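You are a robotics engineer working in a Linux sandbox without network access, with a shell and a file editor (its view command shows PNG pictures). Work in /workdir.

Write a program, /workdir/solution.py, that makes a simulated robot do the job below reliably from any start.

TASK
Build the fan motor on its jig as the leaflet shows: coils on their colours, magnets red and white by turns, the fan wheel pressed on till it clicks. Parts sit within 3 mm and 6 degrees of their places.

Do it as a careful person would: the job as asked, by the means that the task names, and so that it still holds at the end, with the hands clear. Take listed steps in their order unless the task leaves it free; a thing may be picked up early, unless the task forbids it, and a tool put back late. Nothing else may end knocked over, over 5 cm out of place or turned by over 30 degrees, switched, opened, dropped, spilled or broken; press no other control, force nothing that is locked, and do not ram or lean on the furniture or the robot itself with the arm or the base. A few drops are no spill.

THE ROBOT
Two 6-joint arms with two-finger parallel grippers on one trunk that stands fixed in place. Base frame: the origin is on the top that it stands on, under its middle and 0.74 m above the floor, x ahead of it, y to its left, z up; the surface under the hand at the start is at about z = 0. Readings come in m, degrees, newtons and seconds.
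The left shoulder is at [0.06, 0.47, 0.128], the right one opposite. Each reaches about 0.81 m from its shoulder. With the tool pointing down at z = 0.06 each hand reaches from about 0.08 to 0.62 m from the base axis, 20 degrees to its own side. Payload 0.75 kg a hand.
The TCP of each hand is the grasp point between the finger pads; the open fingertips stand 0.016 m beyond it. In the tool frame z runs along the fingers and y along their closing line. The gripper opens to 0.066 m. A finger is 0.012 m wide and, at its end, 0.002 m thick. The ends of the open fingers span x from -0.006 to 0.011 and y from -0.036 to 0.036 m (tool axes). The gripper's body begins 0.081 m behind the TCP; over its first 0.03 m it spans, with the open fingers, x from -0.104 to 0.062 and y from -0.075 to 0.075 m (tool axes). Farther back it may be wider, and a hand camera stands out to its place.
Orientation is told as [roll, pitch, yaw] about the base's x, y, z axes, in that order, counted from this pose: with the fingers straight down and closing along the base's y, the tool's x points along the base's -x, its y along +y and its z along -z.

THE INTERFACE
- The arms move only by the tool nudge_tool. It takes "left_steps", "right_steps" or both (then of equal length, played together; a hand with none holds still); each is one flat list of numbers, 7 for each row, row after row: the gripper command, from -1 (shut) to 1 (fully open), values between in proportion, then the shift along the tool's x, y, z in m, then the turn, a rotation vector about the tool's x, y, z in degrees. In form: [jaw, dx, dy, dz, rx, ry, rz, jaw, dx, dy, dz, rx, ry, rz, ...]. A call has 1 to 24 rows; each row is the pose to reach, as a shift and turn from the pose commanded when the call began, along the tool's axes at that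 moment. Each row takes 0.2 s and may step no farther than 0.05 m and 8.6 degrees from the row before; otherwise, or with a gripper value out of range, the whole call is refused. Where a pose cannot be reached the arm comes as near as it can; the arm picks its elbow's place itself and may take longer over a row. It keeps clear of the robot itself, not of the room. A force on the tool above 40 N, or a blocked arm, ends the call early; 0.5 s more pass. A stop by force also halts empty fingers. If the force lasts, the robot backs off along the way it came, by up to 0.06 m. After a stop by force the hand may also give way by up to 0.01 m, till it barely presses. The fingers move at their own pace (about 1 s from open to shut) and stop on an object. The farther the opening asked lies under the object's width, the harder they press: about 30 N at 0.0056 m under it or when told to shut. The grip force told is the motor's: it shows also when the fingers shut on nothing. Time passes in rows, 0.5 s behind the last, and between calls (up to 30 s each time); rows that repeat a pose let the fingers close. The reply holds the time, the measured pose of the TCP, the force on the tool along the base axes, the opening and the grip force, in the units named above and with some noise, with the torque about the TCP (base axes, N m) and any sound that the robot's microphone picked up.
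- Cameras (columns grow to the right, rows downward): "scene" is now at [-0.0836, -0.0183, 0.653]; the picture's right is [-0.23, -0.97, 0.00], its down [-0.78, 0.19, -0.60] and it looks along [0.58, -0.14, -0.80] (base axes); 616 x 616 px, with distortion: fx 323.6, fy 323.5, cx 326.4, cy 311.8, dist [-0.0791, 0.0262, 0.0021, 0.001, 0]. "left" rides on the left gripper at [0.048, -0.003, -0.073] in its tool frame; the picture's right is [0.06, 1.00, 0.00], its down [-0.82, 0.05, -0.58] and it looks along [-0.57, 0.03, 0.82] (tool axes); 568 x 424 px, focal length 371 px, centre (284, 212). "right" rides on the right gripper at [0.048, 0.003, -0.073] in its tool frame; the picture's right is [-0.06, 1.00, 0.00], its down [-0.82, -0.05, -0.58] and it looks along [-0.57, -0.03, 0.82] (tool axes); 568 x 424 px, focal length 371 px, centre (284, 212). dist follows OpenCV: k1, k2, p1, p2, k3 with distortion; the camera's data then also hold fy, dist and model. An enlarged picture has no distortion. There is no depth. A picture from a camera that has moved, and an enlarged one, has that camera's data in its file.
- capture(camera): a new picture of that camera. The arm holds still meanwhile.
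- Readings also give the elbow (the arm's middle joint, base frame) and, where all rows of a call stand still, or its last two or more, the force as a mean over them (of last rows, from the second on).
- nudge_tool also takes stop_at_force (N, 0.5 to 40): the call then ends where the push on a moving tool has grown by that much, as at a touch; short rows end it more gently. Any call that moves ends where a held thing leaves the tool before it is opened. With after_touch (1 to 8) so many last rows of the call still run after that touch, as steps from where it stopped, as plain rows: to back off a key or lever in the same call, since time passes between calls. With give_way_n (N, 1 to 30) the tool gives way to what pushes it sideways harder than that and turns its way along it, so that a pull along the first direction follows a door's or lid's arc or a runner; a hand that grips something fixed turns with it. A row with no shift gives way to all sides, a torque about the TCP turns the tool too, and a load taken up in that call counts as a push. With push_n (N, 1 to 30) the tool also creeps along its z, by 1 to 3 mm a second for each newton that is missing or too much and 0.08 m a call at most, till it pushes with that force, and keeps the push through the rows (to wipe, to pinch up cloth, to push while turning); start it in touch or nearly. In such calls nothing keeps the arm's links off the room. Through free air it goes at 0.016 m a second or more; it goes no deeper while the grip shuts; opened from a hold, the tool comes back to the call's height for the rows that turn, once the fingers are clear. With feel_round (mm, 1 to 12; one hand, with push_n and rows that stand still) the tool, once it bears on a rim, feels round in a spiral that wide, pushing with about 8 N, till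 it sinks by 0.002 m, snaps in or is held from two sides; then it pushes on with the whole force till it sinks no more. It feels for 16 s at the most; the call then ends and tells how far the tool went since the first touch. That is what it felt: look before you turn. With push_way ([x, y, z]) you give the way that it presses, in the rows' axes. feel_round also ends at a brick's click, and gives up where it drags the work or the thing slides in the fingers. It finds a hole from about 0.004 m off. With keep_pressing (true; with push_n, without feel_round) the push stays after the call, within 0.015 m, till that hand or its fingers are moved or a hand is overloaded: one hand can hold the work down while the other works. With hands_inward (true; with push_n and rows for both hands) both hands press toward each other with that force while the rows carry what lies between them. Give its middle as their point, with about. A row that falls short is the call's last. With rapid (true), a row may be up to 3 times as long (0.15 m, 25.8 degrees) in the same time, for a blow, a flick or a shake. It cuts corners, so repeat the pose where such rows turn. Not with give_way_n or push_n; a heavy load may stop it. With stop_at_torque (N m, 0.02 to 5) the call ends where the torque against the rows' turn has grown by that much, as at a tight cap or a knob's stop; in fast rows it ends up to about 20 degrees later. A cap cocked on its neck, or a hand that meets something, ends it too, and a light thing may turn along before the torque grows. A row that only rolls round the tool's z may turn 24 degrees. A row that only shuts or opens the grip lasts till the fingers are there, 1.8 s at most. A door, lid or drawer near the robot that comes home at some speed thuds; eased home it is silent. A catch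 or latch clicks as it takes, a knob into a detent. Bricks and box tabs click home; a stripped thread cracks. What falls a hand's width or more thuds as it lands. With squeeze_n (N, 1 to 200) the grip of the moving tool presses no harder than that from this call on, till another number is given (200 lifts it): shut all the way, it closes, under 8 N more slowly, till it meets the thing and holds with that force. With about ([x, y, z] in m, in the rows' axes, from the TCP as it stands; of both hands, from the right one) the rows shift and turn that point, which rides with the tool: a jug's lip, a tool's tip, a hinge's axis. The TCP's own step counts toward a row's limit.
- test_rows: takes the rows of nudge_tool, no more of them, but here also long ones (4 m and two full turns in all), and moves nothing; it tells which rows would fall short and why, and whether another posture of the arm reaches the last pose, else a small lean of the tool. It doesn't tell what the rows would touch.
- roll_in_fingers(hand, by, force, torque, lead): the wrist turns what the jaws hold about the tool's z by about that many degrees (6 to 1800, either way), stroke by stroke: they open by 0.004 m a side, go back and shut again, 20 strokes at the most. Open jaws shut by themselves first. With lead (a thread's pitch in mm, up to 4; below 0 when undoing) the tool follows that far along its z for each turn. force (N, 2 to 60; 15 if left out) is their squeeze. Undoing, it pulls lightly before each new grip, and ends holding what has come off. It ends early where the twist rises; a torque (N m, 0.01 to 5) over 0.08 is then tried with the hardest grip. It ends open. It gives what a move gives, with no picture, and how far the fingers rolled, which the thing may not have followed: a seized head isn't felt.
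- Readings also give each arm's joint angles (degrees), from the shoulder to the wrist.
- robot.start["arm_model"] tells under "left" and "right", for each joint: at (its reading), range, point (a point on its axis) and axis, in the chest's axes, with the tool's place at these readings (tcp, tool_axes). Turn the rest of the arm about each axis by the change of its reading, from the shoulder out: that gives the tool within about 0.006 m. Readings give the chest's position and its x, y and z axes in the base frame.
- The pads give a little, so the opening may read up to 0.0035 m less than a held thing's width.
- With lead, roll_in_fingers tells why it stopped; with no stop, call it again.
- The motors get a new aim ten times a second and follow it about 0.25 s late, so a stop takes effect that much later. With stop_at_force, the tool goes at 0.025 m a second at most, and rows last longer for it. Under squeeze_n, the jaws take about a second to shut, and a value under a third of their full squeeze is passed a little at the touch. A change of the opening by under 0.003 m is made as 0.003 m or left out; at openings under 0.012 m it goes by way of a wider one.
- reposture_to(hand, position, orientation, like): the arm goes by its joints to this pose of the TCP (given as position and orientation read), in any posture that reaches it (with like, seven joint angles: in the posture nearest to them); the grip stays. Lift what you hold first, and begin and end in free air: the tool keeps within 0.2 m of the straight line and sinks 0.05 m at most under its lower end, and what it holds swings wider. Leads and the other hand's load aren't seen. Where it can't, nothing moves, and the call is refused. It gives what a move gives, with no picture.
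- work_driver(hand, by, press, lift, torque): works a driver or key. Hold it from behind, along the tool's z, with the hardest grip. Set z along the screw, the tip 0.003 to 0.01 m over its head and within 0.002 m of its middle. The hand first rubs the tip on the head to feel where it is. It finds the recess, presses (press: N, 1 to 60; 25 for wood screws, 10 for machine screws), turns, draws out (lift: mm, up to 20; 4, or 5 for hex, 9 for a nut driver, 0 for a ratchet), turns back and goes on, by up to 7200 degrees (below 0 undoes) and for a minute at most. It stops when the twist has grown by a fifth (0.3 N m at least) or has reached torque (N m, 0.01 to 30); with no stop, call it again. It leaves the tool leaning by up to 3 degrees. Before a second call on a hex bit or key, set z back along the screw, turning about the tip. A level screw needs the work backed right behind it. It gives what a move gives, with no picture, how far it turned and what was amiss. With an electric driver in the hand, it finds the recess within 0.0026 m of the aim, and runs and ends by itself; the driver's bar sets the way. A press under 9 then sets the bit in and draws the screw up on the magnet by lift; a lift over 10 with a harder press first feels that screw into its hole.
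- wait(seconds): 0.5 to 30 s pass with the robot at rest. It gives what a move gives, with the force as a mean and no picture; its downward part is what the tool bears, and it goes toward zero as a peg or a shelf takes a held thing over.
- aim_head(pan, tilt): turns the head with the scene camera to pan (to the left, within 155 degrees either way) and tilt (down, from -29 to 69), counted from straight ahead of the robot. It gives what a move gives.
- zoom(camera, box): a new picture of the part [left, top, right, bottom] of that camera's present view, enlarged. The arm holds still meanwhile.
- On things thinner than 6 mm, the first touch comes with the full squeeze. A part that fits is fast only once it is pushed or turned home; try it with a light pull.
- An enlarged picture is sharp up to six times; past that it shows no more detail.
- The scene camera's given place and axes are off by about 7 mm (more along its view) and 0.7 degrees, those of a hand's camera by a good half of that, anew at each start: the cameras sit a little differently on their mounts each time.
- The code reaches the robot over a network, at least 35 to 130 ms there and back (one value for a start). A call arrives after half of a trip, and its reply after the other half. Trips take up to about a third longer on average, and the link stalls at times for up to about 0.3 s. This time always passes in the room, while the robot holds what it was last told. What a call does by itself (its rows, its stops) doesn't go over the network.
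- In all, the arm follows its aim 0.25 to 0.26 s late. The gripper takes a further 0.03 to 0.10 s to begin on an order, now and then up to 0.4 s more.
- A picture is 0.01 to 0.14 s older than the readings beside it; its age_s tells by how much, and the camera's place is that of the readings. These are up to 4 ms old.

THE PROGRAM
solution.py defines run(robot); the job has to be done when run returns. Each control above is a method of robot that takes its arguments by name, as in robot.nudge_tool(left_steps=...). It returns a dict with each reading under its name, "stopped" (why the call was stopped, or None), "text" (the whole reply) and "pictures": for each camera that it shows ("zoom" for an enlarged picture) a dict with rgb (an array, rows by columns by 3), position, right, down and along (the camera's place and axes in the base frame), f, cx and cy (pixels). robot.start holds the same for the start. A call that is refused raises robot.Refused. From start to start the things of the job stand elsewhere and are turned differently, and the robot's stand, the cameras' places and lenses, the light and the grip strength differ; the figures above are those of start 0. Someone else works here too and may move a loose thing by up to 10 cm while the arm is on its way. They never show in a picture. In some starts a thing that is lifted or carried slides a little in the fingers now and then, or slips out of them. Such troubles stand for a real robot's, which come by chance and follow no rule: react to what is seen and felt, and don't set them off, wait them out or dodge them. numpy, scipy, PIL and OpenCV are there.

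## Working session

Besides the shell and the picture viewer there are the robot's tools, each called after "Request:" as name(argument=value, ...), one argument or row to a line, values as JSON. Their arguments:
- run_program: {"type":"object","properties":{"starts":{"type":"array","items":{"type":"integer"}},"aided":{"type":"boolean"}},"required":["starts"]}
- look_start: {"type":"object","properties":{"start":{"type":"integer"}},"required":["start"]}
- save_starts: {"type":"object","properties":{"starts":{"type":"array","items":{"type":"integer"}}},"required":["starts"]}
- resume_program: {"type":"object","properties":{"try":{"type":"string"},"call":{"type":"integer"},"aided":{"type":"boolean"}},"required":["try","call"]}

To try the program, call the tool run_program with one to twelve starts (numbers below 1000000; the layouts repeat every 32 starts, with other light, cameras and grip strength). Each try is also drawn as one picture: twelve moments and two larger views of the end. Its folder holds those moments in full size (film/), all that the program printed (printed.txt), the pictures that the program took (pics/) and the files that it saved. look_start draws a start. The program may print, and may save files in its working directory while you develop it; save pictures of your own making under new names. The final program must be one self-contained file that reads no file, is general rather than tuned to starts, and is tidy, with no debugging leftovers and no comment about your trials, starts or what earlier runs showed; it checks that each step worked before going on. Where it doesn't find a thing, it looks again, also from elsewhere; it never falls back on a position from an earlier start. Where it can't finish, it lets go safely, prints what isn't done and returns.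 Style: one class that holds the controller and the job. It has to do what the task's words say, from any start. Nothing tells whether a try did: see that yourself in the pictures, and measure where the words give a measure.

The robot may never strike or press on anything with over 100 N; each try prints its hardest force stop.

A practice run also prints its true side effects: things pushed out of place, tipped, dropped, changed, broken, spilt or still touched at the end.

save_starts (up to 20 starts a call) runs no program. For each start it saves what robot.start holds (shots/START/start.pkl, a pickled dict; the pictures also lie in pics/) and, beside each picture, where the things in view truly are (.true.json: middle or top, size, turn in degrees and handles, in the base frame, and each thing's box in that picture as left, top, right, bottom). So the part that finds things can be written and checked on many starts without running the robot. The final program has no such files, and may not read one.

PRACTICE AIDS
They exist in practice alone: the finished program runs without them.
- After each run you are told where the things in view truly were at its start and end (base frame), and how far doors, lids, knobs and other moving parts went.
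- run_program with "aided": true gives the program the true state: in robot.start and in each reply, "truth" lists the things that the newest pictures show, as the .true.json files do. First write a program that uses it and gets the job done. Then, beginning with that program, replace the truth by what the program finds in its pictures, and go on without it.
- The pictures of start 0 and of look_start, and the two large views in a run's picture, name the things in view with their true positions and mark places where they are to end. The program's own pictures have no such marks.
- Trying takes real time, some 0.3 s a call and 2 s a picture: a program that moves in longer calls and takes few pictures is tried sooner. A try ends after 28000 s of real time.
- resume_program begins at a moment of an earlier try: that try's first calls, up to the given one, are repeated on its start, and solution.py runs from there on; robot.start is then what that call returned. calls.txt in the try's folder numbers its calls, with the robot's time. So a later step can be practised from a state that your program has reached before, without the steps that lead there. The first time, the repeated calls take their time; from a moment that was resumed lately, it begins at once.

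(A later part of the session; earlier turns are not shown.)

View /workdir/tmp/m.png

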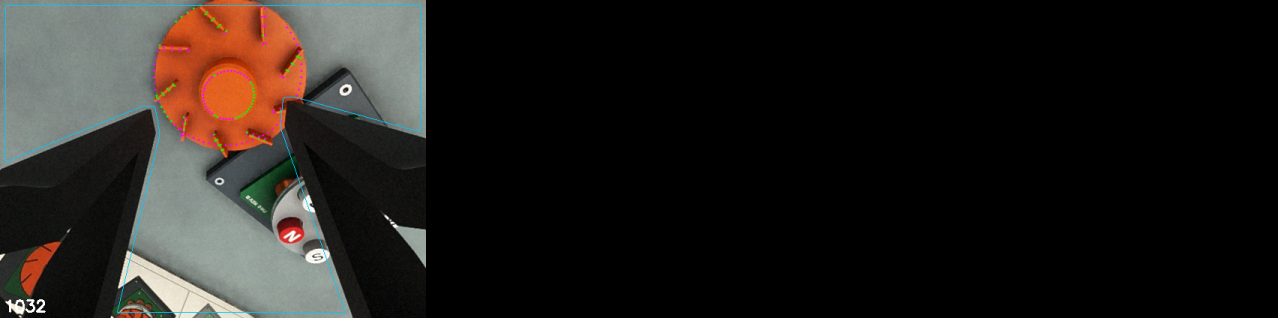

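```bash
cd /workdir && ls && wc -l src/* && cat build.sh && cat src/a_geometry.py src/b_vision.py
```

```text
__pycache__
build.sh
crop.py
dev.py
montage.py
old
pics
plot.py
rep.py
resume.py
runs
shots
show.py
solution.py
src
start0
tail.py
tmp
x.py
x_drop.py
  188 src/a_geometry.py
  278 src/b_vision.py
  167 src/c_parts.py
  188 src/d_motion.py
  223 src/e_look.py
   95 src/f_plan.py
  290 src/g_job.py
 1429 total
#!/bin/bash
# ./build.sh [dev [extra.py]]
cd /workdir; cat src/[a-y]_*.py > solution.py
if [ "$1" = dev ]; then cat tail.py $2 >> solution.py; fi
python3 -m py_compile solution.py && wc -l solution.py
"""Builds the fan motor on its jig, step by step as the leaflet shows.

Every part is found by fitting a model of its edges to the camera pictures. The same fits
calibrate each arm as it works, and a friction model lets the soft joints settle on a pose.
Lengths are in metres, angles in degrees, poses are 4 x 4 matrices in the base frame.
"""
import re
from itertools import islice
from types import SimpleNamespace as NS

import cv2
import numpy as np
from numpy.linalg import inv, norm
from scipy.linalg import block_diag
from scipy.spatial.transform import Rotation

# ---------------------------------------------------------------- geometry

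UP = np.array([0.0, 0.0, 1.0])
FINGERS_DOWN = np.diag([-1.0, 1.0, -1.0])


def rot_x(angle):
    c, s = np.cos(np.radians(angle)), np.sin(np.radians(angle))
    return np.array([[1, 0, 0], [0, c, -s], [0, s, c]])


def rot_y(angle):
    c, s = np.cos(np.radians(angle)), np.sin(np.radians(angle))
    return np.array([[c, 0, s], [0, 1, 0], [-s, 0, c]])


def rot_z(angle):
    c, s = np.cos(np.radians(angle)), np.sin(np.radians(angle))
    return np.array([[c, -s, 0], [s, c, 0], [0, 0, 1]])


def pose(place=(0, 0, 0), axes=np.eye(3)):
    T = np.eye(4)
    T[:3, :3], T[:3, 3] = axes, place
    return T


def upright(x, y, z=0.0, yaw=0.0):
    return pose((x, y, z), rot_z(yaw))


def shifted(T, by):
    return pose(T[:3, 3] + by, T[:3, :3])


def apply(T, points):
    return np.asarray(points, float) @ T[:3, :3].T + T[:3, 3]


def difference(A, B):
    """Shift and rotation vector (radians) that take pose B to pose A."""
    return np.r_[A[:3, 3] - B[:3, 3], Rotation.from_matrix(A[:3, :3] @ B[:3, :3].T).as_rotvec()]


def changed(T, step):
    """The inverse of difference()."""
    return pose(T[:3, 3] + step[:3], Rotation.from_rotvec(step[3:]).as_matrix() @ T[:3, :3])


def direction(angle):
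    return rot_z(angle)[:, 0]


def bearing_of(vector):
    return np.degrees(np.arctan2(vector[1], vector[0]))


def yaw_of(T):
    return bearing_of(T[:3, 0])


def tilt_of(T):
    return np.degrees(np.arccos(np.clip(T[2, 2], -1, 1)))


def tipped(toward, angle):
    """Axes tipped over by an angle toward a heading."""
    return rot_z(toward) @ rot_y(angle) @ rot_z(-toward)


def wrapped(angle, period=360.0):
    return (angle + period / 2) % period - period / 2


def whole_turns(angle, period):
    """The multiple of a period that is nearest to an angle."""
    return angle - wrapped(angle, period) if period else 0


def without(things, *unwanted):
    return [thing for thing in things if all(thing is not other for other in unwanted)]


def apart(A, B):
    """Level distance between two poses."""
    return norm(A[:2, 3] - B[:2, 3])


def tool_axes(heading, lean):
    """Fingers down, the camera looking along the heading, the fingertips leaning that way."""
    return rot_z(heading) @ rot_y(-lean) @ FINGERS_DOWN


# ---------------------------------------------------------------- the arms

SHOULDER = {"left": np.array([0.06, 0.47, 0.128]), "right": np.array([0.06, -0.47, 0.128])}
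UPPER_ARM, ELBOW_OFFSET, FOREARM, HAND = 0.30585, 11.227, 0.3, 0.19974
MAX_GAP = 0.066
TIP = np.array([0.0042, 0.0, 0.016])      # between the fingertips, in the tool frame
SAG = np.array([0, -1.5, -2.7, -2.0, -2.0, 0])      # degrees of command per unit of load()
FRICTION = np.array([0.27, 0.72, 0.45, 0.05, 0.05, 0.25])       # degrees of command that it takes up
DEAD_ZONE = np.array([0.04, 0.08, 0.1, 0.05, 0.05, 0.1])
COMPLIANCE = np.array([0.5, 0.153, 0.275, 0.2, 0.2, 0])     # degrees for each N m
PICK_ROOM, RELEASE_ROOM = 0.012, 0.005      # by how much the fingers stand wider than the part
PRESS_FORCES = (6, 12, 18, 24, 30, 35, 64)      # newtons; the robot's force stop ends the last at about 42
# An arm's calibration: joint offsets, flex of two joints, base shift, tool shift and turn.
CALIBRATION_SIGMA = np.r_[1.2, 0.8, 1.0, 3.0, 2.5, 2.5, 1.0, 1.5,
                          0.012, 0.012, 0.003, [0.0008] * 3, [0.25] * 3]


def forward(side, q):
    """Tool pose at the joint angles: waist, shoulder, elbow, roll, pitch, twist."""
    waist = rot_z(q[0])
    forearm = waist @ rot_y(q[1] + q[2] - 90)
    axes = forearm @ rot_x(q[3]) @ rot_y(q[4]) @ rot_x(q[5]) @ rot_y(90)
    elbow = SHOULDER[side] + UPPER_ARM * waist @ rot_y(q[1] + ELBOW_OFFSET)[:, 2]
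    return pose(elbow + FOREARM * forearm[:, 0] + HAND * axes[:, 2], axes)


def inverse(side, T):
    """Joint angles for a tool pose; beyond its reach the arm is stretched toward it."""
    wrist = T[:3, 3] - HAND * T[:3, 2] - SHOULDER[side]
    cos = (wrist @ wrist - UPPER_ARM ** 2 - FOREARM ** 2) / (2 * UPPER_ARM * FOREARM)
    bend = np.arccos(np.clip(cos, -1, 1))
    slant = np.arctan2(norm(wrist[:2]), wrist[2]) - np.arctan2(
        FOREARM * np.sin(bend), UPPER_ARM + FOREARM * np.cos(bend))
    q = [bearing_of(wrist), np.degrees(slant) - ELBOW_OFFSET, np.degrees(bend) + ELBOW_OFFSET]
    M = (rot_z(q[0]) @ rot_y(q[1] + q[2] - 90)).T @ T[:3, :3] @ rot_y(-90)
    return np.r_[q, np.degrees([np.arctan2(M[1, 0], -M[2, 0]), np.arccos(np.clip(M[0, 0], -1, 1)),
                                np.arctan2(M[0, 1], M[0, 2])])]


def load(q):
    """Gravity's torque on each joint, in kg m."""
    forearm = rot_y(q[1] + q[2] - 90)
    rolled = forearm @ rot_x(q[3])
    hand = np.cross(0.07 * (rolled @ rot_y(q[4]))[:, 0], -UP)
    elbow = 1.05 * FOREARM * forearm[0, 0] + hand[1]
    shoulder = elbow + 1.9 * UPPER_ARM * np.sin(np.radians(q[1] + ELBOW_OFFSET))
    return np.array([0, shoulder, elbow, hand @ forearm[:, 0], hand @ rolled[:, 1], 0])


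def joint_errors(calibration, q):
    return calibration[:6] + np.r_[0, calibration[6:8], 0, 0, 0] * load(q)


def tool_error(calibration):
    return changed(np.eye(4), np.r_[calibration[11:14], np.radians(calibration[14:])])


def true_pose(side, calibration, q):
    """Where the tool really is when the joints read q."""
    T = forward(side, q + joint_errors(calibration, q)) @ tool_error(calibration)
    return shifted(T, calibration[8:11])


def joints_for(side, calibration, T):
    """The inverse of true_pose()."""
    q = inverse(side, shifted(T, -calibration[8:11]) @ inv(tool_error(calibration)))
    return q - joint_errors(calibration, q - calibration[:6])


def command_for(side, q, extra=0):
    """The pose to command so that the joints come to rest at q."""
    return forward(side, q + SAG * load(q) + extra)


def give(side, q, force):
    """The turn of each joint's command that makes the fingertips press with this force."""
    tip = apply(forward(side, q), TIP)
    levers = [(apply(forward(side, q + 0.01 * joint), TIP) - tip) / np.radians(0.01) for joint in np.eye(6)]
    return COMPLIANCE * (np.array(levers) @ force)


# ---------------------------------------------------------------- seeing

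# How the colour changes on crossing an edge inward; "any" takes every change.
CUES = {"red": (1, -.5, -.5), "yellow": (.5, .5, -1), "blue": (-.5, -.5, 1),
        "green": (-.5, 1, -.5), "orange": (1, 0, -1), "white": (.33, .33, .33),
        "dark": (-.33, -.33, -.33), "red on green": (.7, -.7, 0),
        "yellow on green": (.7, 0, -.7), "blue on green": (0, -.7, .7), "any": (0, 0, 0)}
HUES = {"red": 0, "orange": 18, "yellow": 46, "green": 140, "blue": 220}
# An edge point: its place, its tangent, the way inward, its cue, its weight, and whether it
# shows only on the side near the camera (1), only on the far side (-1) or all round (0).
PLACE, TANGENT, INWARD, CUE, WEIGHT, SIDE = slice(0, 3), slice(3, 6), slice(6, 9), slice(9, 12), 12, 13
FAINT = 2.0     # an edge of this many grey levels a pixel counts half
SIZE_DOUBT = 0.00015    # how far an outline may seem to lie from where it is


def circle(radius, z, cue, count, at=(0, 0), side=0, weight=1.0):
    out = np.array([direction(360 * (k + 0.5) / count) for k in range(count)])
    return np.c_[radius * out + (at[0], at[1], z), np.cross(UP, out), -out,
                 np.tile(CUES[cue] + (weight, side), (count, 1))]


def line(start, end, inward, cue, count, side=0, weight=1.0):
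    span = np.subtract(end, start)
    return np.c_[start + np.linspace(0.08, 0.92, count)[:, None] * span,
                 np.tile(np.r_[span / norm(span), inward, CUES[cue], weight, side], (count, 1))]


def rectangle(half_x, half_y, z, cue, count, side=0):
    corners = np.array([(1, -1, 1), (1, 1, 1), (-1, 1, 1), (-1, -1, 1)]) * (half_x, half_y, z)
    return np.vstack([line(corners[k], corners[(k + 1) % 4], -direction(90 * k), cue, count, side)
                      for k in range(4)])


def camera_pose(picture):
    u, _, vt = np.linalg.svd(np.transpose([picture["right"], picture["down"], picture["along"]]))
    return pose(picture["position"], u @ vt)


def view_of(picture):
    image = cv2.GaussianBlur(np.asarray(picture["rgb"], np.float32), (0, 0), 0.7)
    clear = np.zeros(image.shape[:2], np.uint8)
    clear[3:-3, 3:-3] = 1
    return NS(T=camera_pose(picture), image=image, clear=clear, f=picture["f"],
              centre=np.array([picture["cx"], picture["cy"]]) - 0.5)


def project(view, points):
    seen = apply(inv(view.T), points)
    return view.centre + view.f * seen[..., :2] / np.maximum(seen[..., 2:], 1e-3)


def sample(image, pixels, blend=cv2.INTER_LINEAR):
    return cv2.remap(image, np.asarray(pixels, np.float32), None, blend)


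def in_picture(view, points):
    return sample(view.clear, project(view, points)[None], cv2.INTER_NEAREST)[0] > 0


def hidden(points, eye, solids):
    """Which points lie behind one of the upright cylinders (x, y, radius, bottom, top)."""
    result, ray = np.zeros(len(points), bool), eye - points + 1e-9
    for x, y, radius, bottom, top in solids:
        ends = np.sort((np.array([bottom, top]) - points[:, 2:]) / ray[:, 2:]).clip(0, 1)
        start = points[:, :2] - (x, y)
        nearest = (-(start * ray[:, :2]).sum(1) / (ray[:, :2] ** 2).sum(1)).clip(*ends.T)
        result |= (np.diff(ends)[:, 0] > 1e-4) & (
            norm(start + nearest[:, None] * ray[:, :2], axis=1) < radius)
    return result


def exposed(view, model, T, others=()):
    """The edges that face the camera and that neither the thing itself nor others hide."""
    edges, eye = model.edges, view.T[:3, 3]
    ray = apply(inv(T), eye) - edges[:, PLACE]
    near = -(ray * edges[:, INWARD]).sum(1) / norm(ray, axis=1)
    keep = (edges[:, SIDE] == 0) | (edges[:, SIDE] * near > 0.03)
    for thing in [NS(T=T, model=model), *others]:
        local = inv(thing.T)
        keep &= ~hidden(apply(local @ T, edges[:, PLACE]), apply(local, eye), thing.model.solids)
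    return edges[keep]


def find_edges(view, edges, T, reach):
    """Looks across each edge, within reach pixels: the pixel found, the normal, the strength."""
    pixels = project(view, apply(T, edges[:, PLACE]))
    along, inward = (project(view, apply(T, edges[:, PLACE] + 1e-4 * edges[:, way])) - pixels
                     for way in (TANGENT, INWARD))
    along /= norm(along, axis=1, keepdims=True) + 1e-12
    normal = along[:, ::-1] * (-1, 1)
    normal *= np.where((inward * normal).sum(1) < 0, -1, 1)[:, None]
    steps = np.arange(-reach - 1.5, reach + 1.6, 0.5)
    across = pixels[:, None] + steps[:, None] * normal[:, None]
    profile = sum(sample(view.image, across + k * along[:, None]) for k in (-1.5, 0, 1.5)) / 3
    slope, steps = (profile[:, 4:] - profile[:, :-4]) / 2, steps[3:-3]
    slope = np.where(edges[:, CUE].any(1)[:, None], (slope * edges[:, None, CUE]).sum(2),
                     norm(slope, axis=2) / 3 ** 0.5)
    before, here, after = slope[:, :-2], slope[:, 1:-1], slope[:, 2:]
    peaks = ((here >= before) & (here > after)) * here.clip(0)
    best = np.arange(len(edges)), (peaks * np.exp(-0.8 * (steps / reach) ** 2)).argmax(1)
    bend = np.minimum(before - 2 * here + after, -1e-6)
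    offset = (steps + (0.25 * (before - after) / bend).clip(-0.5, 0.5))[best]
    return pixels + offset[:, None] * normal, normal, peaks[best] ** 2 / (peaks[best] ** 2 + FAINT ** 2)


def spread(level, height, tilt, turn):
    """Covariance of a pose from its standard deviations."""
    return np.diag(np.r_[level, level, height, np.radians([tilt, tilt, turn])] ** 2)


def fit(view, model, start, expected, covariance, others=(), reaches=(8, 5, 3, 2)):
    """The pose that lays the model's edges on the picture's, and the share of them that match.

    The size is fitted too, because glare and blur let a small part seem larger or smaller.
    """
    T, size = start, 0.0
    prior = block_diag(inv(covariance), (model.radius / SIZE_DOUBT) ** 2)
    for reach in reaches:
        edges = exposed(view, model, T, others)
        edges = edges[in_picture(view, apply(T, edges[:, PLACE]))] if len(edges) else edges
        if len(edges) < 12:
            return NS(T=expected, covariance=covariance, score=0.0, count=0.0)
        swell = edges[:, PLACE] * (1, 1, 0)
        found, normal, strength = find_edges(view, edges, T @ np.diag([1 + size, 1 + size, 1, 1]), reach)
        strength *= edges[:, WEIGHT]
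        for tolerance in np.maximum(0.5, reach / np.array([2, 4, 8, 16])):
            points = apply(T, edges[:, PLACE] + size * swell)
            seen = apply(inv(view.T), points)
            miss = ((found - project(view, points)) * normal).sum(1)
            slope = np.c_[normal, -(normal * seen[:, :2]).sum(1) / seen[:, 2]]
            slope = (slope * view.f / seen[:, 2:]) @ view.T[:3, :3].T
            slope = np.c_[slope, np.cross(points - T[:3, 3], slope), (slope * (swell @ T[:3, :3].T)).sum(1)]
            weight = strength / (1 + (miss / tolerance) ** 2) / max(1, reach / 3)
            information = prior + slope.T @ (slope * weight[:, None])
            pull = slope.T @ (weight * miss) - prior @ np.r_[difference(T, expected), size]
            step = np.linalg.solve(information, pull)
            T, size = changed(T, step[:6]), size + step[6]
    count = strength[abs(miss) < 1].sum()
    return NS(T=T, covariance=inv(information)[:6, :6], count=count,
              score=count / edges[:, WEIGHT].sum() / model.clarity)


def search(view, model, T, span, cell, turns=(0,), others=(), count=1):
    """The best poses of a model within a level span round T, seen as from straight above."""
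    z = apply(T, (0, 0, model.level))[2]
    half, margin = round(span / cell), round((model.radius + 0.03) / cell)
    steps = cell * np.arange(-half - margin, half + margin + 1)
    pixels = project(view, np.dstack(np.broadcast_arrays(T[0, 3] + steps, T[1, 3] + steps[:, None], z)))
    flat = cv2.GaussianBlur(sample(view.image, pixels), (0, 0), 1.0)
    slope = (cv2.Sobel(flat, -1, 1, 0) + 1j * cv2.Sobel(flat, -1, 0, 1)) / (8 * FAINT)
    slope *= cv2.erode(sample(view.clear, pixels, cv2.INTER_NEAREST), np.ones((5, 5)))[..., None]
    fields = {}
    for cue in map(tuple, np.unique(model.edges[:, CUE], axis=0)):
        field = slope @ np.float32(cue) if any(cue) else (slope ** 2).mean(2)
        fields[cue] = field / (abs(field) + 1)
    size, eye = 2 * half + 1, view.T[:3, 3]
    scores = np.zeros((len(turns), size, size), np.float32)
    for score, turn in zip(scores, turns):
        turned = T @ upright(0, 0, yaw=turn)
        edges = exposed(view, model, turned, others)
        ray = apply(turned, edges[:, PLACE]) - eye
        spots = (eye + ray * (z - eye[2]) / ray[:, 2:] - T[:3, 3])[:, :2] / cell + margin
        for (i, j), edge in zip(np.round(spots).astype(int).clip(0, 2 * margin), edges):
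            way = complex(*(turned[:2, :3] @ edge[INWARD]) * (1, -1)) ** (1 if edge[CUE].any() else 2)
            score += (fields[tuple(edge[CUE])][j:j + size, i:i + size] * way).real * float(edge[WEIGHT])
        score /= max(edges[:, WEIGHT].sum(), 1)
    best, found = scores.max(0), []
    for _ in range(count):
        j, i = np.unravel_index(best.argmax(), best.shape)
        turned = T @ upright(0, 0, yaw=turns[scores[:, j, i].argmax()])
        found.append(NS(T=shifted(turned, cell * np.array([i - half, j - half, 0])), score=best[j, i]))
        cv2.circle(best, (int(i), int(j)), round(min(1.5 * model.radius, 0.3 * span) / cell), -1, -1)
    return found


def ring_colour(view, T, radius, z):
    """The colour that the picture shows on a ring round a thing's axis."""
    points = apply(T, circle(radius, z, "any", 24)[:, PLACE])
    pixels = project(view, points[in_picture(view, points)])
    return np.median(sample(view.image, pixels[None])[0], axis=0) if len(pixels) else np.zeros(3)


def looks_right(view, model, T):
    """Whether the picture shows the model's colour where it should, and no hole where it has none."""
    rgb = ring_colour(view, T, *model.patch)
    hue, saturation, _ = cv2.cvtColor(np.float32([[rgb / 255]]), cv2.COLOR_RGB2HSV)[0, 0]
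    if model.solid and ring_colour(view, T, 0.002, model.height).sum() < 0.45 * rgb.sum():
        return False
    if model.colour in HUES:
        return saturation > 0.25 and model.colour == min(HUES, key=lambda name: abs(wrapped(HUES[name] - hue)))
    return saturation < 0.35 and (model.colour == "grey" or rgb.sum() > ring_colour(view, T, 0.018, 0).sum())


def grain(view, model, T):
    """The cell size for a search."""
    return max(2 * norm(view.T[:3, 3] - T[:3, 3]) / view.f, model.radius / 50)


def all_turns(model):
    return np.arange(0, model.period or 1, 8 if model.period == 360 else 4)


def lock(view, model, expected, covariance, span, others=(), turns=(0,)):
    """The best fit near an expected pose, tried from several heights and tilts."""
    cell = grain(view, model, expected)
    draws = np.random.default_rng(0).multivariate_normal(np.zeros(6), covariance, 8)
    draws[0], draws[:, :2] = 0, 0
    best = NS(T=expected, score=0.0, count=0.0, rank=-1.0)
    for draw in draws:
        for hit in search(view, model, changed(expected, draw), span, cell, turns, others, 3 if model.small else 1):
            result = fit(view, model, hit.T, expected, covariance, others,
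                         (6, 4, 3, 2) if model.small else (14, 10, 7, 5, 3, 2))
            result.rank = result.score - 3 * apart(result.T, expected)
            if model.small and span > 0.01 and not looks_right(view, model, result.T):
                continue
            best = max(best, result, key=lambda candidate: candidate.rank)
        if best.score > 0.75:
            break
    return best


def recognise(view, kinds, middle, span):
    """The things of these kinds that stand on the bench within a level span round the middle."""
    found = []
    for kind in set(kinds):
        model = MODELS[kind]
        turns = (-4, 0, 4) if kind == "jig" else all_turns(model)
        for hit in search(view, model, upright(*middle), span, 0.001 if model.small else 0.0025, turns,
                          count=8 if model.small else 1):
            if hit.score > 0.25:
                result = fit(view, model, hit.T, hit.T, spread(0.005, 0.004, 1, 5), reaches=(6, 4, 3, 2))
                if result.score > 0.55 and looks_right(view, model, result.T):
                    found.append(NS(kind=kind, model=model, step=None, merit=result.score + hit.score,
                                    T=upright(*hit.T[:2, 3], 0, yaw_of(result.T))))
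    return found


def track_down(views, model, place, others):
    """The pose near a place, at any height and tilt, that suits all the views best; or None."""
    tilt = 25 if model.small else 12
    starts = [pose((*place[:2], height), axes) for height in (0.004, 0.02, 0.036)
              for axes in [np.eye(3)] + [tipped(toward, tilt) for toward in range(0, 360, 72)]]
    best, most = None, 0.55
    for view in views:
        for start in starts:
            for hit in search(view, model, start, 0.08, grain(view, model, start), all_turns(model), others,
                              5 if model.small else 1):
                found, scores = NS(T=hit.T, covariance=spread(0.008, 0.008, tilt / 2, 5)), []
                for witness in [view] + [other for other in views if other is not view]:
                    found = fit(witness, model, found.T, found.T, found.covariance + spread(0.0015, 0.001, 1, 1),
                                others, (10, 7, 5, 3, 2))
                    scores += [found.score] * bool(found.count)
                    if not scores or scores[0] < 0.5:
                        break
                middle = apply(found.T, model.height / 2 * UP)
                if (len(scores) >= min(2, len(views)) and np.mean(scores) > most and middle[2] > 0
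                        and looks_right(view, model, found.T)
                        and all(norm(middle - apply(other.T, other.model.height / 2 * UP)) > 0.014
                                for other in others if other.model.small and model.small)):
                    best, most = found.T, np.mean(scores)
    return best


def astray(part):
    """Whether a part is anywhere but flat on the bench."""
    return part.T[2, 3] > 0.004 or tilt_of(part.T) > 5


def distinct(found, known):
    """The best of the found things that overlap neither each other nor a known thing."""
    kept = []
    for thing in sorted(found, key=lambda thing: (thing.model.small, -thing.merit)):
        if all(apart(thing.T, other.T) > 0.75 * (thing.model.radius + min(other.model.radius, 0.092))
               for other in known + kept):
            kept.append(thing)
    return kept
```

```bash
cd /workdir && cat src/c_parts.py src/d_motion.py
```

```text
# ---------------------------------------------------------------- the parts

PEGS = [0.038 * direction(180 + 40 * k) for k in range(9)]
PEG_COLOURS = ["red", "yellow", "blue"] * 3
POCKETS = [0.038 * direction(30 + 60 * k) for k in range(6)]
POCKET_COLOURS = ["red", "white"] * 3
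PINS = [(-0.047, -0.047), (-0.047, 0.047)]
JIG_TOP, BOARD_TOP, BOSS_TOP = 0.012, 0.005, 0.023


def part_model(edges, solids, radius, level, colour, patch, grip=(0, 0), period=0, solid=False, clarity=1.0):
    """A part standing on z = 0.

    level: the height of its plainest edges; patch: (radius, height) of a ring in its colour;
    grip: (width, height) for the fingertips; period: the turn after which it looks the same;
    solid: it has no hole in its top; clarity: the share of its edges that glare leaves visible.
    """
    edges = np.vstack(edges)
    return NS(edges=edges, solids=solids, radius=radius, height=edges[:, 2].max(), level=level,
              colour=colour, patch=patch, width=grip[0], grip=grip[1], period=period, solid=solid,
              clarity=clarity, small=radius < 0.02)


def coil(colour):
    return part_model(
        [circle(0.0103, 0.01555, colour, 48, side=-1), circle(0.0104, 0.01435, colour, 48, side=1, weight=0.5),
         circle(0.00497, 0.01535, "dark", 24), circle(0.0106, 0.0003, colour, 48, side=1)],
        [(0, 0, 0.0098, 0.001, 0.014)], 0.0104, 0.0155, colour, (0.0078, 0.0155), (0.0208, 0.007))


def magnet(colour):
    return part_model(
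        [circle(0.0098, 0.0141, colour, 32, side=-1), circle(0.0098, 0.0141, "any", 48, side=-1),
         circle(0.0097, 0.0139, "any", 48, side=1, weight=0.4),
         circle(0.01, 0.0012, colour.replace("white", "any"), 48, side=1)],
        [(0, 0, 0.0093, 0.002, 0.013)], 0.01, 0.014, colour, (0.0082, 0.014), (0.02, 0.0075), solid=True)


def bearing():
    return part_model(
        [circle(0.0096, 0.012, "dark", 48), circle(0.00574, 0.012, "white", 32),
         circle(0.0046, 0.012, "dark", 24), circle(0.0108, 0.0118, "any", 48, weight=0.5),
         circle(0.0107, 0.0007, "any", 48, side=1, weight=0.5)],
        [(0, 0, 0.0102, 0.0013, 0.011)], 0.011, 0.012, "grey", (0.0078, 0.012), (0.022, 0.006), clarity=0.82)


def board():
    edges = [rectangle(0.056, 0.056, BOARD_TOP, "green", 24, -1), rectangle(0.056, 0.056, 0, "green", 24, 1),
             circle(0.0079, 0.0218, "any", 24, weight=0.5), circle(0.003, 0.0345, "any", 12, weight=0.5)]
    edges += [circle(0.00355, BOARD_TOP, "dark", 16, hole) for hole in PINS]
    for peg, colour in zip(PEGS, PEG_COLOURS):
        edges += [circle(0.0075, 0.0051, colour + " on green", 24, peg),
                  circle(0.0033, 0.0204, "any", 12, peg, weight=0.5)]
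    solids = [(x, y, 0.0048, BOARD_TOP, 0.0194) for x, y, _ in PEGS]
    solids += [(0, 0, 0.0078, BOARD_TOP, 0.0208), (0, 0, 0.0042, BOARD_TOP, 0.0335),
               (0.045, 0.045, 0.011, BOARD_TOP, 0.013), (0, 0, 0.055, 0.0005, 0.0045)]
    return part_model(edges, solids, 0.076, BOARD_TOP, "green", (0.02, BOARD_TOP), (0.0158, 0.010), 360)


def rotor():
    edges = [circle(0.052, 0.007, "white", 72, side=-1), circle(0.052, 0.007, "any", 72, side=1, weight=0.5),
             circle(0.0137, 0.0274, "any", 32), circle(0.015, 0.0258, "any", 32, side=1, weight=0.5)]
    edges += [circle(0.01054, 0.007, "dark", 24, pocket) for pocket in POCKETS]
    return part_model(edges, [(0, 0, 0.0148, 0.007, 0.0252), (0, 0, 0.0515, 0, 0.0065)],
                      0.052, 0.007, "grey", (0.022, 0.007), (0.03, 0.015), 60)


def fan():
    edges = [circle(0.0522, 0.0021, "orange", 72, side=-1), circle(0.0522, 0.001, "orange", 72, side=1),
             circle(0.0165, 0.025, "any", 48)]
    for angle in range(-5, 355, 40):
        root, tip = 0.0356 * direction(angle - 15) + 0.0145 * UP, 0.05 * direction(angle) + 0.0145 * UP
        across = np.cross(UP, tip - root) / norm(tip - root)
        edges += [line(root - 0.0008 * way, tip - 0.0008 * way, way, "any", 4, weight=0.5)
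                  for way in (across, -across)]
    return part_model(edges, [(0, 0, 0.0183, 0.002, 0.023), (0, 0, 0.0515, 0.0013, 0.0018)],
                      0.052, 0.002, "orange", (0.012, 0.025), (0.037, 0.013), 40, clarity=0.88)


def jig():
    foot = rectangle(0.068, 0.085, 0, "dark", 50, 1)
    unlettered = (foot[:, 0] > -0.067) | (abs(foot[:, 1]) > 0.04)
    edges = [rectangle(0.068, 0.085, 0.0104, "dark", 50, -1), foot[unlettered]]
    for screw in ((x, y) for x in (-0.059, 0.059) for y in (-0.076, 0.076)):
        edges += [circle(0.0039, 0.0128, "white", 16, screw), circle(0.00175, 0.0128, "dark", 8, screw)]
    edges += [circle(0.0016, 0.0225, "any", 8, pin) for pin in PINS]
    solids = [(x, y, 0.003, JIG_TOP, 0.02) for x, y in PINS] + [(0, 0, 0.066, 0.001, 0.01)]
    solids += [(x, y, 0.028, 0.001, 0.01) for x in (-0.039, 0.039) for y in (-0.056, 0.056)]
    return part_model(edges, solids, 0.109, JIG_TOP, "grey", (0.03, JIG_TOP), period=360)


MODELS = {"jig": jig(), "stator board": board(), "rotor disc": rotor(), "fan wheel": fan(),
          "red coil": coil("red"), "yellow coil": coil("yellow"), "blue coil": coil("blue"),
          "red magnet": magnet("red"), "white magnet": magnet("white"), "bearing": bearing()}

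# The leaflet's steps: the part, what it goes on, its seat there, how deep it slides in, and
# how high above the seat it may come to a stop without having met the rim.
STEPS = [NS(kind="stator board", base="jig", seat=upright(0, 0, JIG_TOP), depth=0.0115, snag=0.004)]
STEPS += [NS(kind=f"{colour} coil", base="stator board", seat=pose(peg + BOARD_TOP * UP), depth=0.0154, snag=0.009)
          for colour in ("red", "yellow", "blue") for peg, ring in zip(PEGS, PEG_COLOURS) if ring == colour]
STEPS += [NS(kind=kind, base="stator board", seat=upright(0, 0, BOSS_TOP), depth=depth, snag=0.006)
          for kind, depth in (("bearing", 0.0115), ("rotor disc", 0.012))]
STEPS += [NS(kind=f"{colour} magnet", base="rotor disc", seat=pose(pocket + 0.003 * UP), depth=0.004, snag=0.0023)
          for colour in ("red", "white") for pocket, wanted in zip(POCKETS, POCKET_COLOURS) if wanted == colour]
STEPS += [NS(kind="fan wheel", base="rotor disc", seat=upright(0, 0, 0.019), depth=0.0085, snag=0.004)]
# Where a part is tried, one after the other, as long as it meets the rim of its place.
TRIES = [radius * direction(angle) for radius, angles in
         ((0, (0, 0)), (0.0014, (0, 180, 90, 270)), (0.0026, (45, 225, 135, 315))) for angle in angles]


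# ---------------------------------------------------------------- the hand

# Cuts through a finger, in the tool frame: z, least and greatest x, inner and outer face.
FINGER = np.array([(0.0170, -0.0002, 0.0095, 0.0000, 0.0019), (-0.0120, -0.0108, 0.0155, 0.0029, 0.0142),
                   (-0.0300, -0.0174, 0.0192, 0.0047, 0.0218), (-0.0600, -0.0290, 0.0255, 0.0078, 0.0345)])
BODY = np.array([(x, sign * y, z) for x, y in ((-0.104, 0), (-0.104, 0.03), (-0.04, 0.075), (0.03, 0.075),
                                               (0.062, 0.03), (0.062, 0))
                 for sign in (-1, 1) for z in (-0.081, -0.14)])
# The robot's own parts, as upright cylinders: x, y, radius, top.
ROBOT = np.array([(0, 0, 0.06, 0.02), (0, 0, 0.035, 1.0)] + [
    (x, y, radius, top) for x, y, _ in SHOULDER.values()
    for radius, top in ((0.105, 0.012), (0.08, 0.3))])


def finger_points(gap, sign, heights):
    """Points round one finger at these places along the tool's z."""
    points = []
    for z in heights:
        least, greatest, inner, outer = (np.interp(-z, -FINGER[:, 0], FINGER[:, k]) for k in range(1, 5))
        points += [(x, sign * (gap / 2 + y), z) for x in np.linspace(least, greatest, 4) for y in (inner, outer)]
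    return np.array(points)


def hand_points(gap):
    heights = (0.017, 0.013, 0.009, 0.004, -0.002, -0.012, -0.03, -0.06)
    return np.vstack([BODY, finger_points(gap, -1, heights), finger_points(gap, 1, heights)])


def fingers(gap):
    """The fingers' outline as the hand camera sees it."""
    edges = []
    for sign in (-1, 1):
        near, far, back, outer, flank = np.array(
            [(0.00946, 0.00004, 0.01728), (-0.00017, -0.00017, 0.01679), (-0.0174, 0.00471, -0.03),
             (0.00946, 0.00189, 0.01728), (0.01549, 0.01419, -0.012)]) * (1, sign, 1) + (0, sign * gap / 2, 0)
        edges += [line(near, far, (0, sign, 0), "dark", 12), line(far, back, (0, sign, 0), "dark", 20),
                  line(outer, flank, (-1, 0, 0), "dark", 20)]
    return NS(edges=np.vstack(edges), solids=[], radius=0.05, level=0.017, clarity=1.0, small=False)


def clearance(points, cylinders):
    """The least distance from the points to upright cylinders (x, y, radius, top)."""
    beside = norm(points[:, None, :2] - cylinders[:, :2], axis=2) - cylinders[:, 2]
    return np.maximum(beside, points[:, 2:] - cylinders[:, 3]).min()


def touch_pose(place, heading, lean):
    """The tool pose that has the fingertips at a place."""
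    axes = tool_axes(heading, lean)
    return pose(place - axes @ TIP, axes)


def grip_pose(model, T, heading, lean):
    """The tool pose that has the fingertips at the part's grip."""
    return T @ touch_pose(model.grip * UP, heading - yaw_of(T), lean)


class FanMotorBuilder:
    """The controller of both arms and the job that they do."""

    def __init__(self, robot):
        self.robot = robot
        self.arms = [NS(side=side, calibration=np.zeros(17), covariance=np.diag(CALIBRATION_SIGMA ** 2),
                        bias=np.zeros(6), opening=MAX_GAP, held=None, parked=False, calibrated=False)
                     for side in SHOULDER]
        self.loose = []     # the parts that are neither in a hand nor in their seats
        self.built = []     # the jig, and the parts that were seen in their seats
        self.failed_grips = []
        self.clicked = False
        self.overview = None    # the head's whole view, as it is aimed now
        self.take_readings(robot.start)
        for arm in self.arms:
            arm.command = forward(arm.side, arm.q)
            arm.given_mount = inv(arm.command) @ camera_pose(robot.start["pictures"][arm.side])
            arm.mount = arm.given_mount

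    # ------------------------------------------------------------ moving

    def take_readings(self, reply):
        for arm in self.arms:
            turn = Rotation.from_euler("xyz", reply[f"{arm.side}_orientation"], degrees=True)
            arm.q = inverse(arm.side, pose(reply[f"{arm.side}_position"], turn.as_matrix() @ FINGERS_DOWN))
            arm.gap = reply[f"{arm.side}_finger_gap"]
            arm.joints = reply[f"{arm.side}_joint angles"]
        self.clicked |= bool(re.search("heard:.*(snap|click)", reply.get("text", "")))
        return reply

    @staticmethod
    def tool(arm):
        return true_pose(arm.side, arm.calibration, arm.q)

    def other(self, arm):
        return self.arms[arm is self.arms[0]]

    def nearer_arm(self, place):
        return self.arms[int(place[1] < 0)]

    @staticmethod
    def lost_hold(arm):
        return arm.held and arm.gap < arm.held.model.width - 0.007

    def reposture(self, arm, command):
        """Goes to a pose given outright, after which the commanded pose is known again."""
        angles = Rotation.from_matrix(command[:3, :3] @ FINGERS_DOWN).as_euler("xyz", degrees=True)
        self.take_readings(self.robot.reposture_to(hand=arm.side, position=command[:3, 3].tolist(),
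                                                   orientation=angles.tolist(), like=list(arm.joints)))
        arm.command = command

    def draw_back(self, arm):
        """Lifts the hand clear after trouble, when the commanded pose may not be what was sent."""
        q = joints_for(arm.side, arm.calibration, shifted(self.tool(arm), 0.03 * UP))
        try:
            self.reposture(arm, command_for(arm.side, q, FRICTION * np.sign(q - arm.q)))
        except self.robot.Refused:
            self.reposture(arm, self.rest_pose(arm))

    @staticmethod
    def rows(arm, commands):
        steps = [difference(inv(arm.command) @ command, np.eye(4)) for command in commands]
        rows = [np.r_[2 * arm.opening / MAX_GAP - 1, step[:3], np.degrees(step[3:])] for step in steps]
        return {f"{arm.side}_steps": np.ravel(rows).tolist()}

    def in_reach(self, arm, path):
        """Asks the robot whether it would go, by way of its rest pose, through these true poses."""
        stations = [arm.q, inverse(arm.side, self.rest_pose(arm))]
        stations += [joints_for(arm.side, arm.calibration, T) for T in path]
        rows = self.rows(arm, [command_for(arm.side, q, arm.bias) for start, end in zip(stations, stations[1:])
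                               for q in np.linspace(start, end, 5)[1:]])
        answer = self.robot.test_rows(**rows)["text"]
        if "other arm" in answer:
            self.park(self.other(arm))
            answer = self.robot.test_rows(**rows)["text"]
        return "fall short" not in answer

    def send(self, arm, commands, **options):
        """Plays commanded poses as rows, split up where they step too far."""
        poses, last = [], arm.command
        for command in commands:
            step = difference(command, last)
            count = int(max(norm(step[:3]) / 0.048, np.degrees(norm(step[3:])) / 8.3)) + 1
            poses += [changed(last, step * (k + 1) / count) for k in range(count)]
            last = command
        for first in range(0, len(poses), 24):
            chunk = poses[first:first + 24]
            reply = self.take_readings(self.robot.nudge_tool(**self.rows(arm, chunk), **options))
            arm.command, arm.parked = chunk[-1], False
            if reply["stopped"]:
                arm.command = forward(arm.side, arm.q)
                raise RuntimeError(f"the {arm.side} arm was stopped: {reply['stopped']}")
            if "out of reach" in reply["text"]:
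                self.reposture(arm, command_for(arm.side, arm.q))
        if self.lost_hold(arm):
            raise RuntimeError(f"the {arm.held.kind} slipped out of the {arm.side} hand")
        return reply

    def follow(self, arm, path, free=True):
        """Leads the tool through true poses, commanding ahead by each joint's sag and friction."""
        commands, last, start = [], arm.q, arm.q
        for T in path:
            q = joints_for(arm.side, arm.calibration, T)
            way = np.clip((q - last) / DEAD_ZONE, -1, 1)
            aim = q + SAG * load(q) + arm.bias + FRICTION * way
            commands.append(forward(arm.side, aim))
            last = q
        self.send(arm, commands)
        if free:
            lag = aim - arm.q - SAG * load(arm.q) - arm.bias
            slid = (abs(way) == 1) & ((arm.q - start) * way > DEAD_ZONE)
            surprise = np.where(slid, lag - FRICTION * way, lag - lag.clip(-FRICTION, FRICTION))
            arm.bias += 0.2 * surprise.clip(-0.6, 0.6)

    def move(self, arm, goal, pace=0.025, free=True):
        """A straight move, by at most pace metres a row."""
        start = self.tool(arm)
        step = difference(goal, start)
        count = int(max(norm(step[:3]) / pace, np.degrees(norm(step[3:])) / 6)) + 1
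        self.follow(arm, [changed(start, step * (k + 1) / count) for k in range(count)], free)

    def miss(self, arm, goal):
        """How far the fingertips are from where the goal has them."""
        return apply(self.tool(arm), TIP) - apply(goal, TIP)

    def settle(self, arm, goal, level, height, pace=0.015):
        """Moves to the goal and corrects till the level and the height are within tolerance."""
        for attempt in range(10):
            miss, ease = self.miss(arm, goal), 1 + 0.08 * attempt
            if norm(miss[:2]) < level * ease and abs(miss[2]) < height * ease:
                return
            self.move(arm, goal, pace)
        if norm(self.miss(arm, goal)) > 0.006:
            raise RuntimeError(f"the {arm.side} hand does not get to its place")

    def safe_height(self, arm):
        """The height at which the fingertips, and what they hold, pass over everything."""
        tops = [thing.T[2, 3] + thing.model.height for thing in self.built + self.loose]
        return max(tops + [0.035]) + 0.02 + (arm.held.model.grip if arm.held else 0)

    def rise(self, arm, height):
        T = self.tool(arm)
        short = height - apply(T, TIP)[2]
        if short > 0.004:
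            self.move(arm, shifted(T, short * UP), 0.015)

    def travel(self, arm, goal):
        """Rises, leads the wrist straight across but not close by the shoulder, and comes down."""
        self.park(self.other(arm))
        safe, shoulder = self.safe_height(arm), SHOULDER[arm.side][:2]
        if apart(self.tool(arm), goal) < 0.03 and norm(difference(goal, self.tool(arm))[3:]) < 0.2:
            return self.move(arm, goal)
        self.rise(arm, safe)
        ends = []
        for T in (self.tool(arm), goal):
            wrist, heading = (T[:3, 3] - HAND * T[:3, 2])[:2] - shoulder, bearing_of(np.cross(T[:3, 1], UP))
            lean = Rotation.from_matrix(rot_z(-heading) @ T[:3, :3] @ FINGERS_DOWN).as_rotvec()
            ends.append(np.r_[wrist, max(apply(T, TIP)[2], safe), wrapped(heading - bearing_of(wrist)), lean])
        nearest = min(norm(ends[0][:2]), norm(ends[1][:2]), 0.3)
        change = ends[1] - ends[0]
        turn = abs(change[3] + wrapped(bearing_of(ends[1]) - bearing_of(ends[0])))
        count = int(max(norm(change[:3]) / 0.03, turn / 6, np.degrees(norm(change[4:])) / 5)) + 1
        path = []
        for k in range(count):
            state = ends[0] + change * (k + 1) / count
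            wrist = state[:2] * max(1, nearest / norm(state[:2]))
            axes = rot_z(bearing_of(wrist) + state[3]) @ Rotation.from_rotvec(state[4:]).as_matrix() @ FINGERS_DOWN
            path.append(pose(np.r_[shoulder + wrist + HAND * axes[:2, 2], state[2] - (axes @ TIP)[2]], axes))
        self.follow(arm, path)
        if self.miss(arm, goal)[2] > 0.004:
            self.move(arm, goal)

    @staticmethod
    def rest_pose(arm):
        return pose((0.33, SHOULDER[arm.side][1], 0.24), tool_axes(0, 0))

    def park(self, arm):
        if not arm.parked:
            self.rise(arm, 0.12)
            self.reposture(arm, self.rest_pose(arm))
            arm.parked = True

    def open_to(self, arm, opening):
        """Sets the fingers while the arm keeps its command; 0 grips."""
        arm.opening = float(min(opening, MAX_GAP))
        self.send(arm, [arm.command])
```

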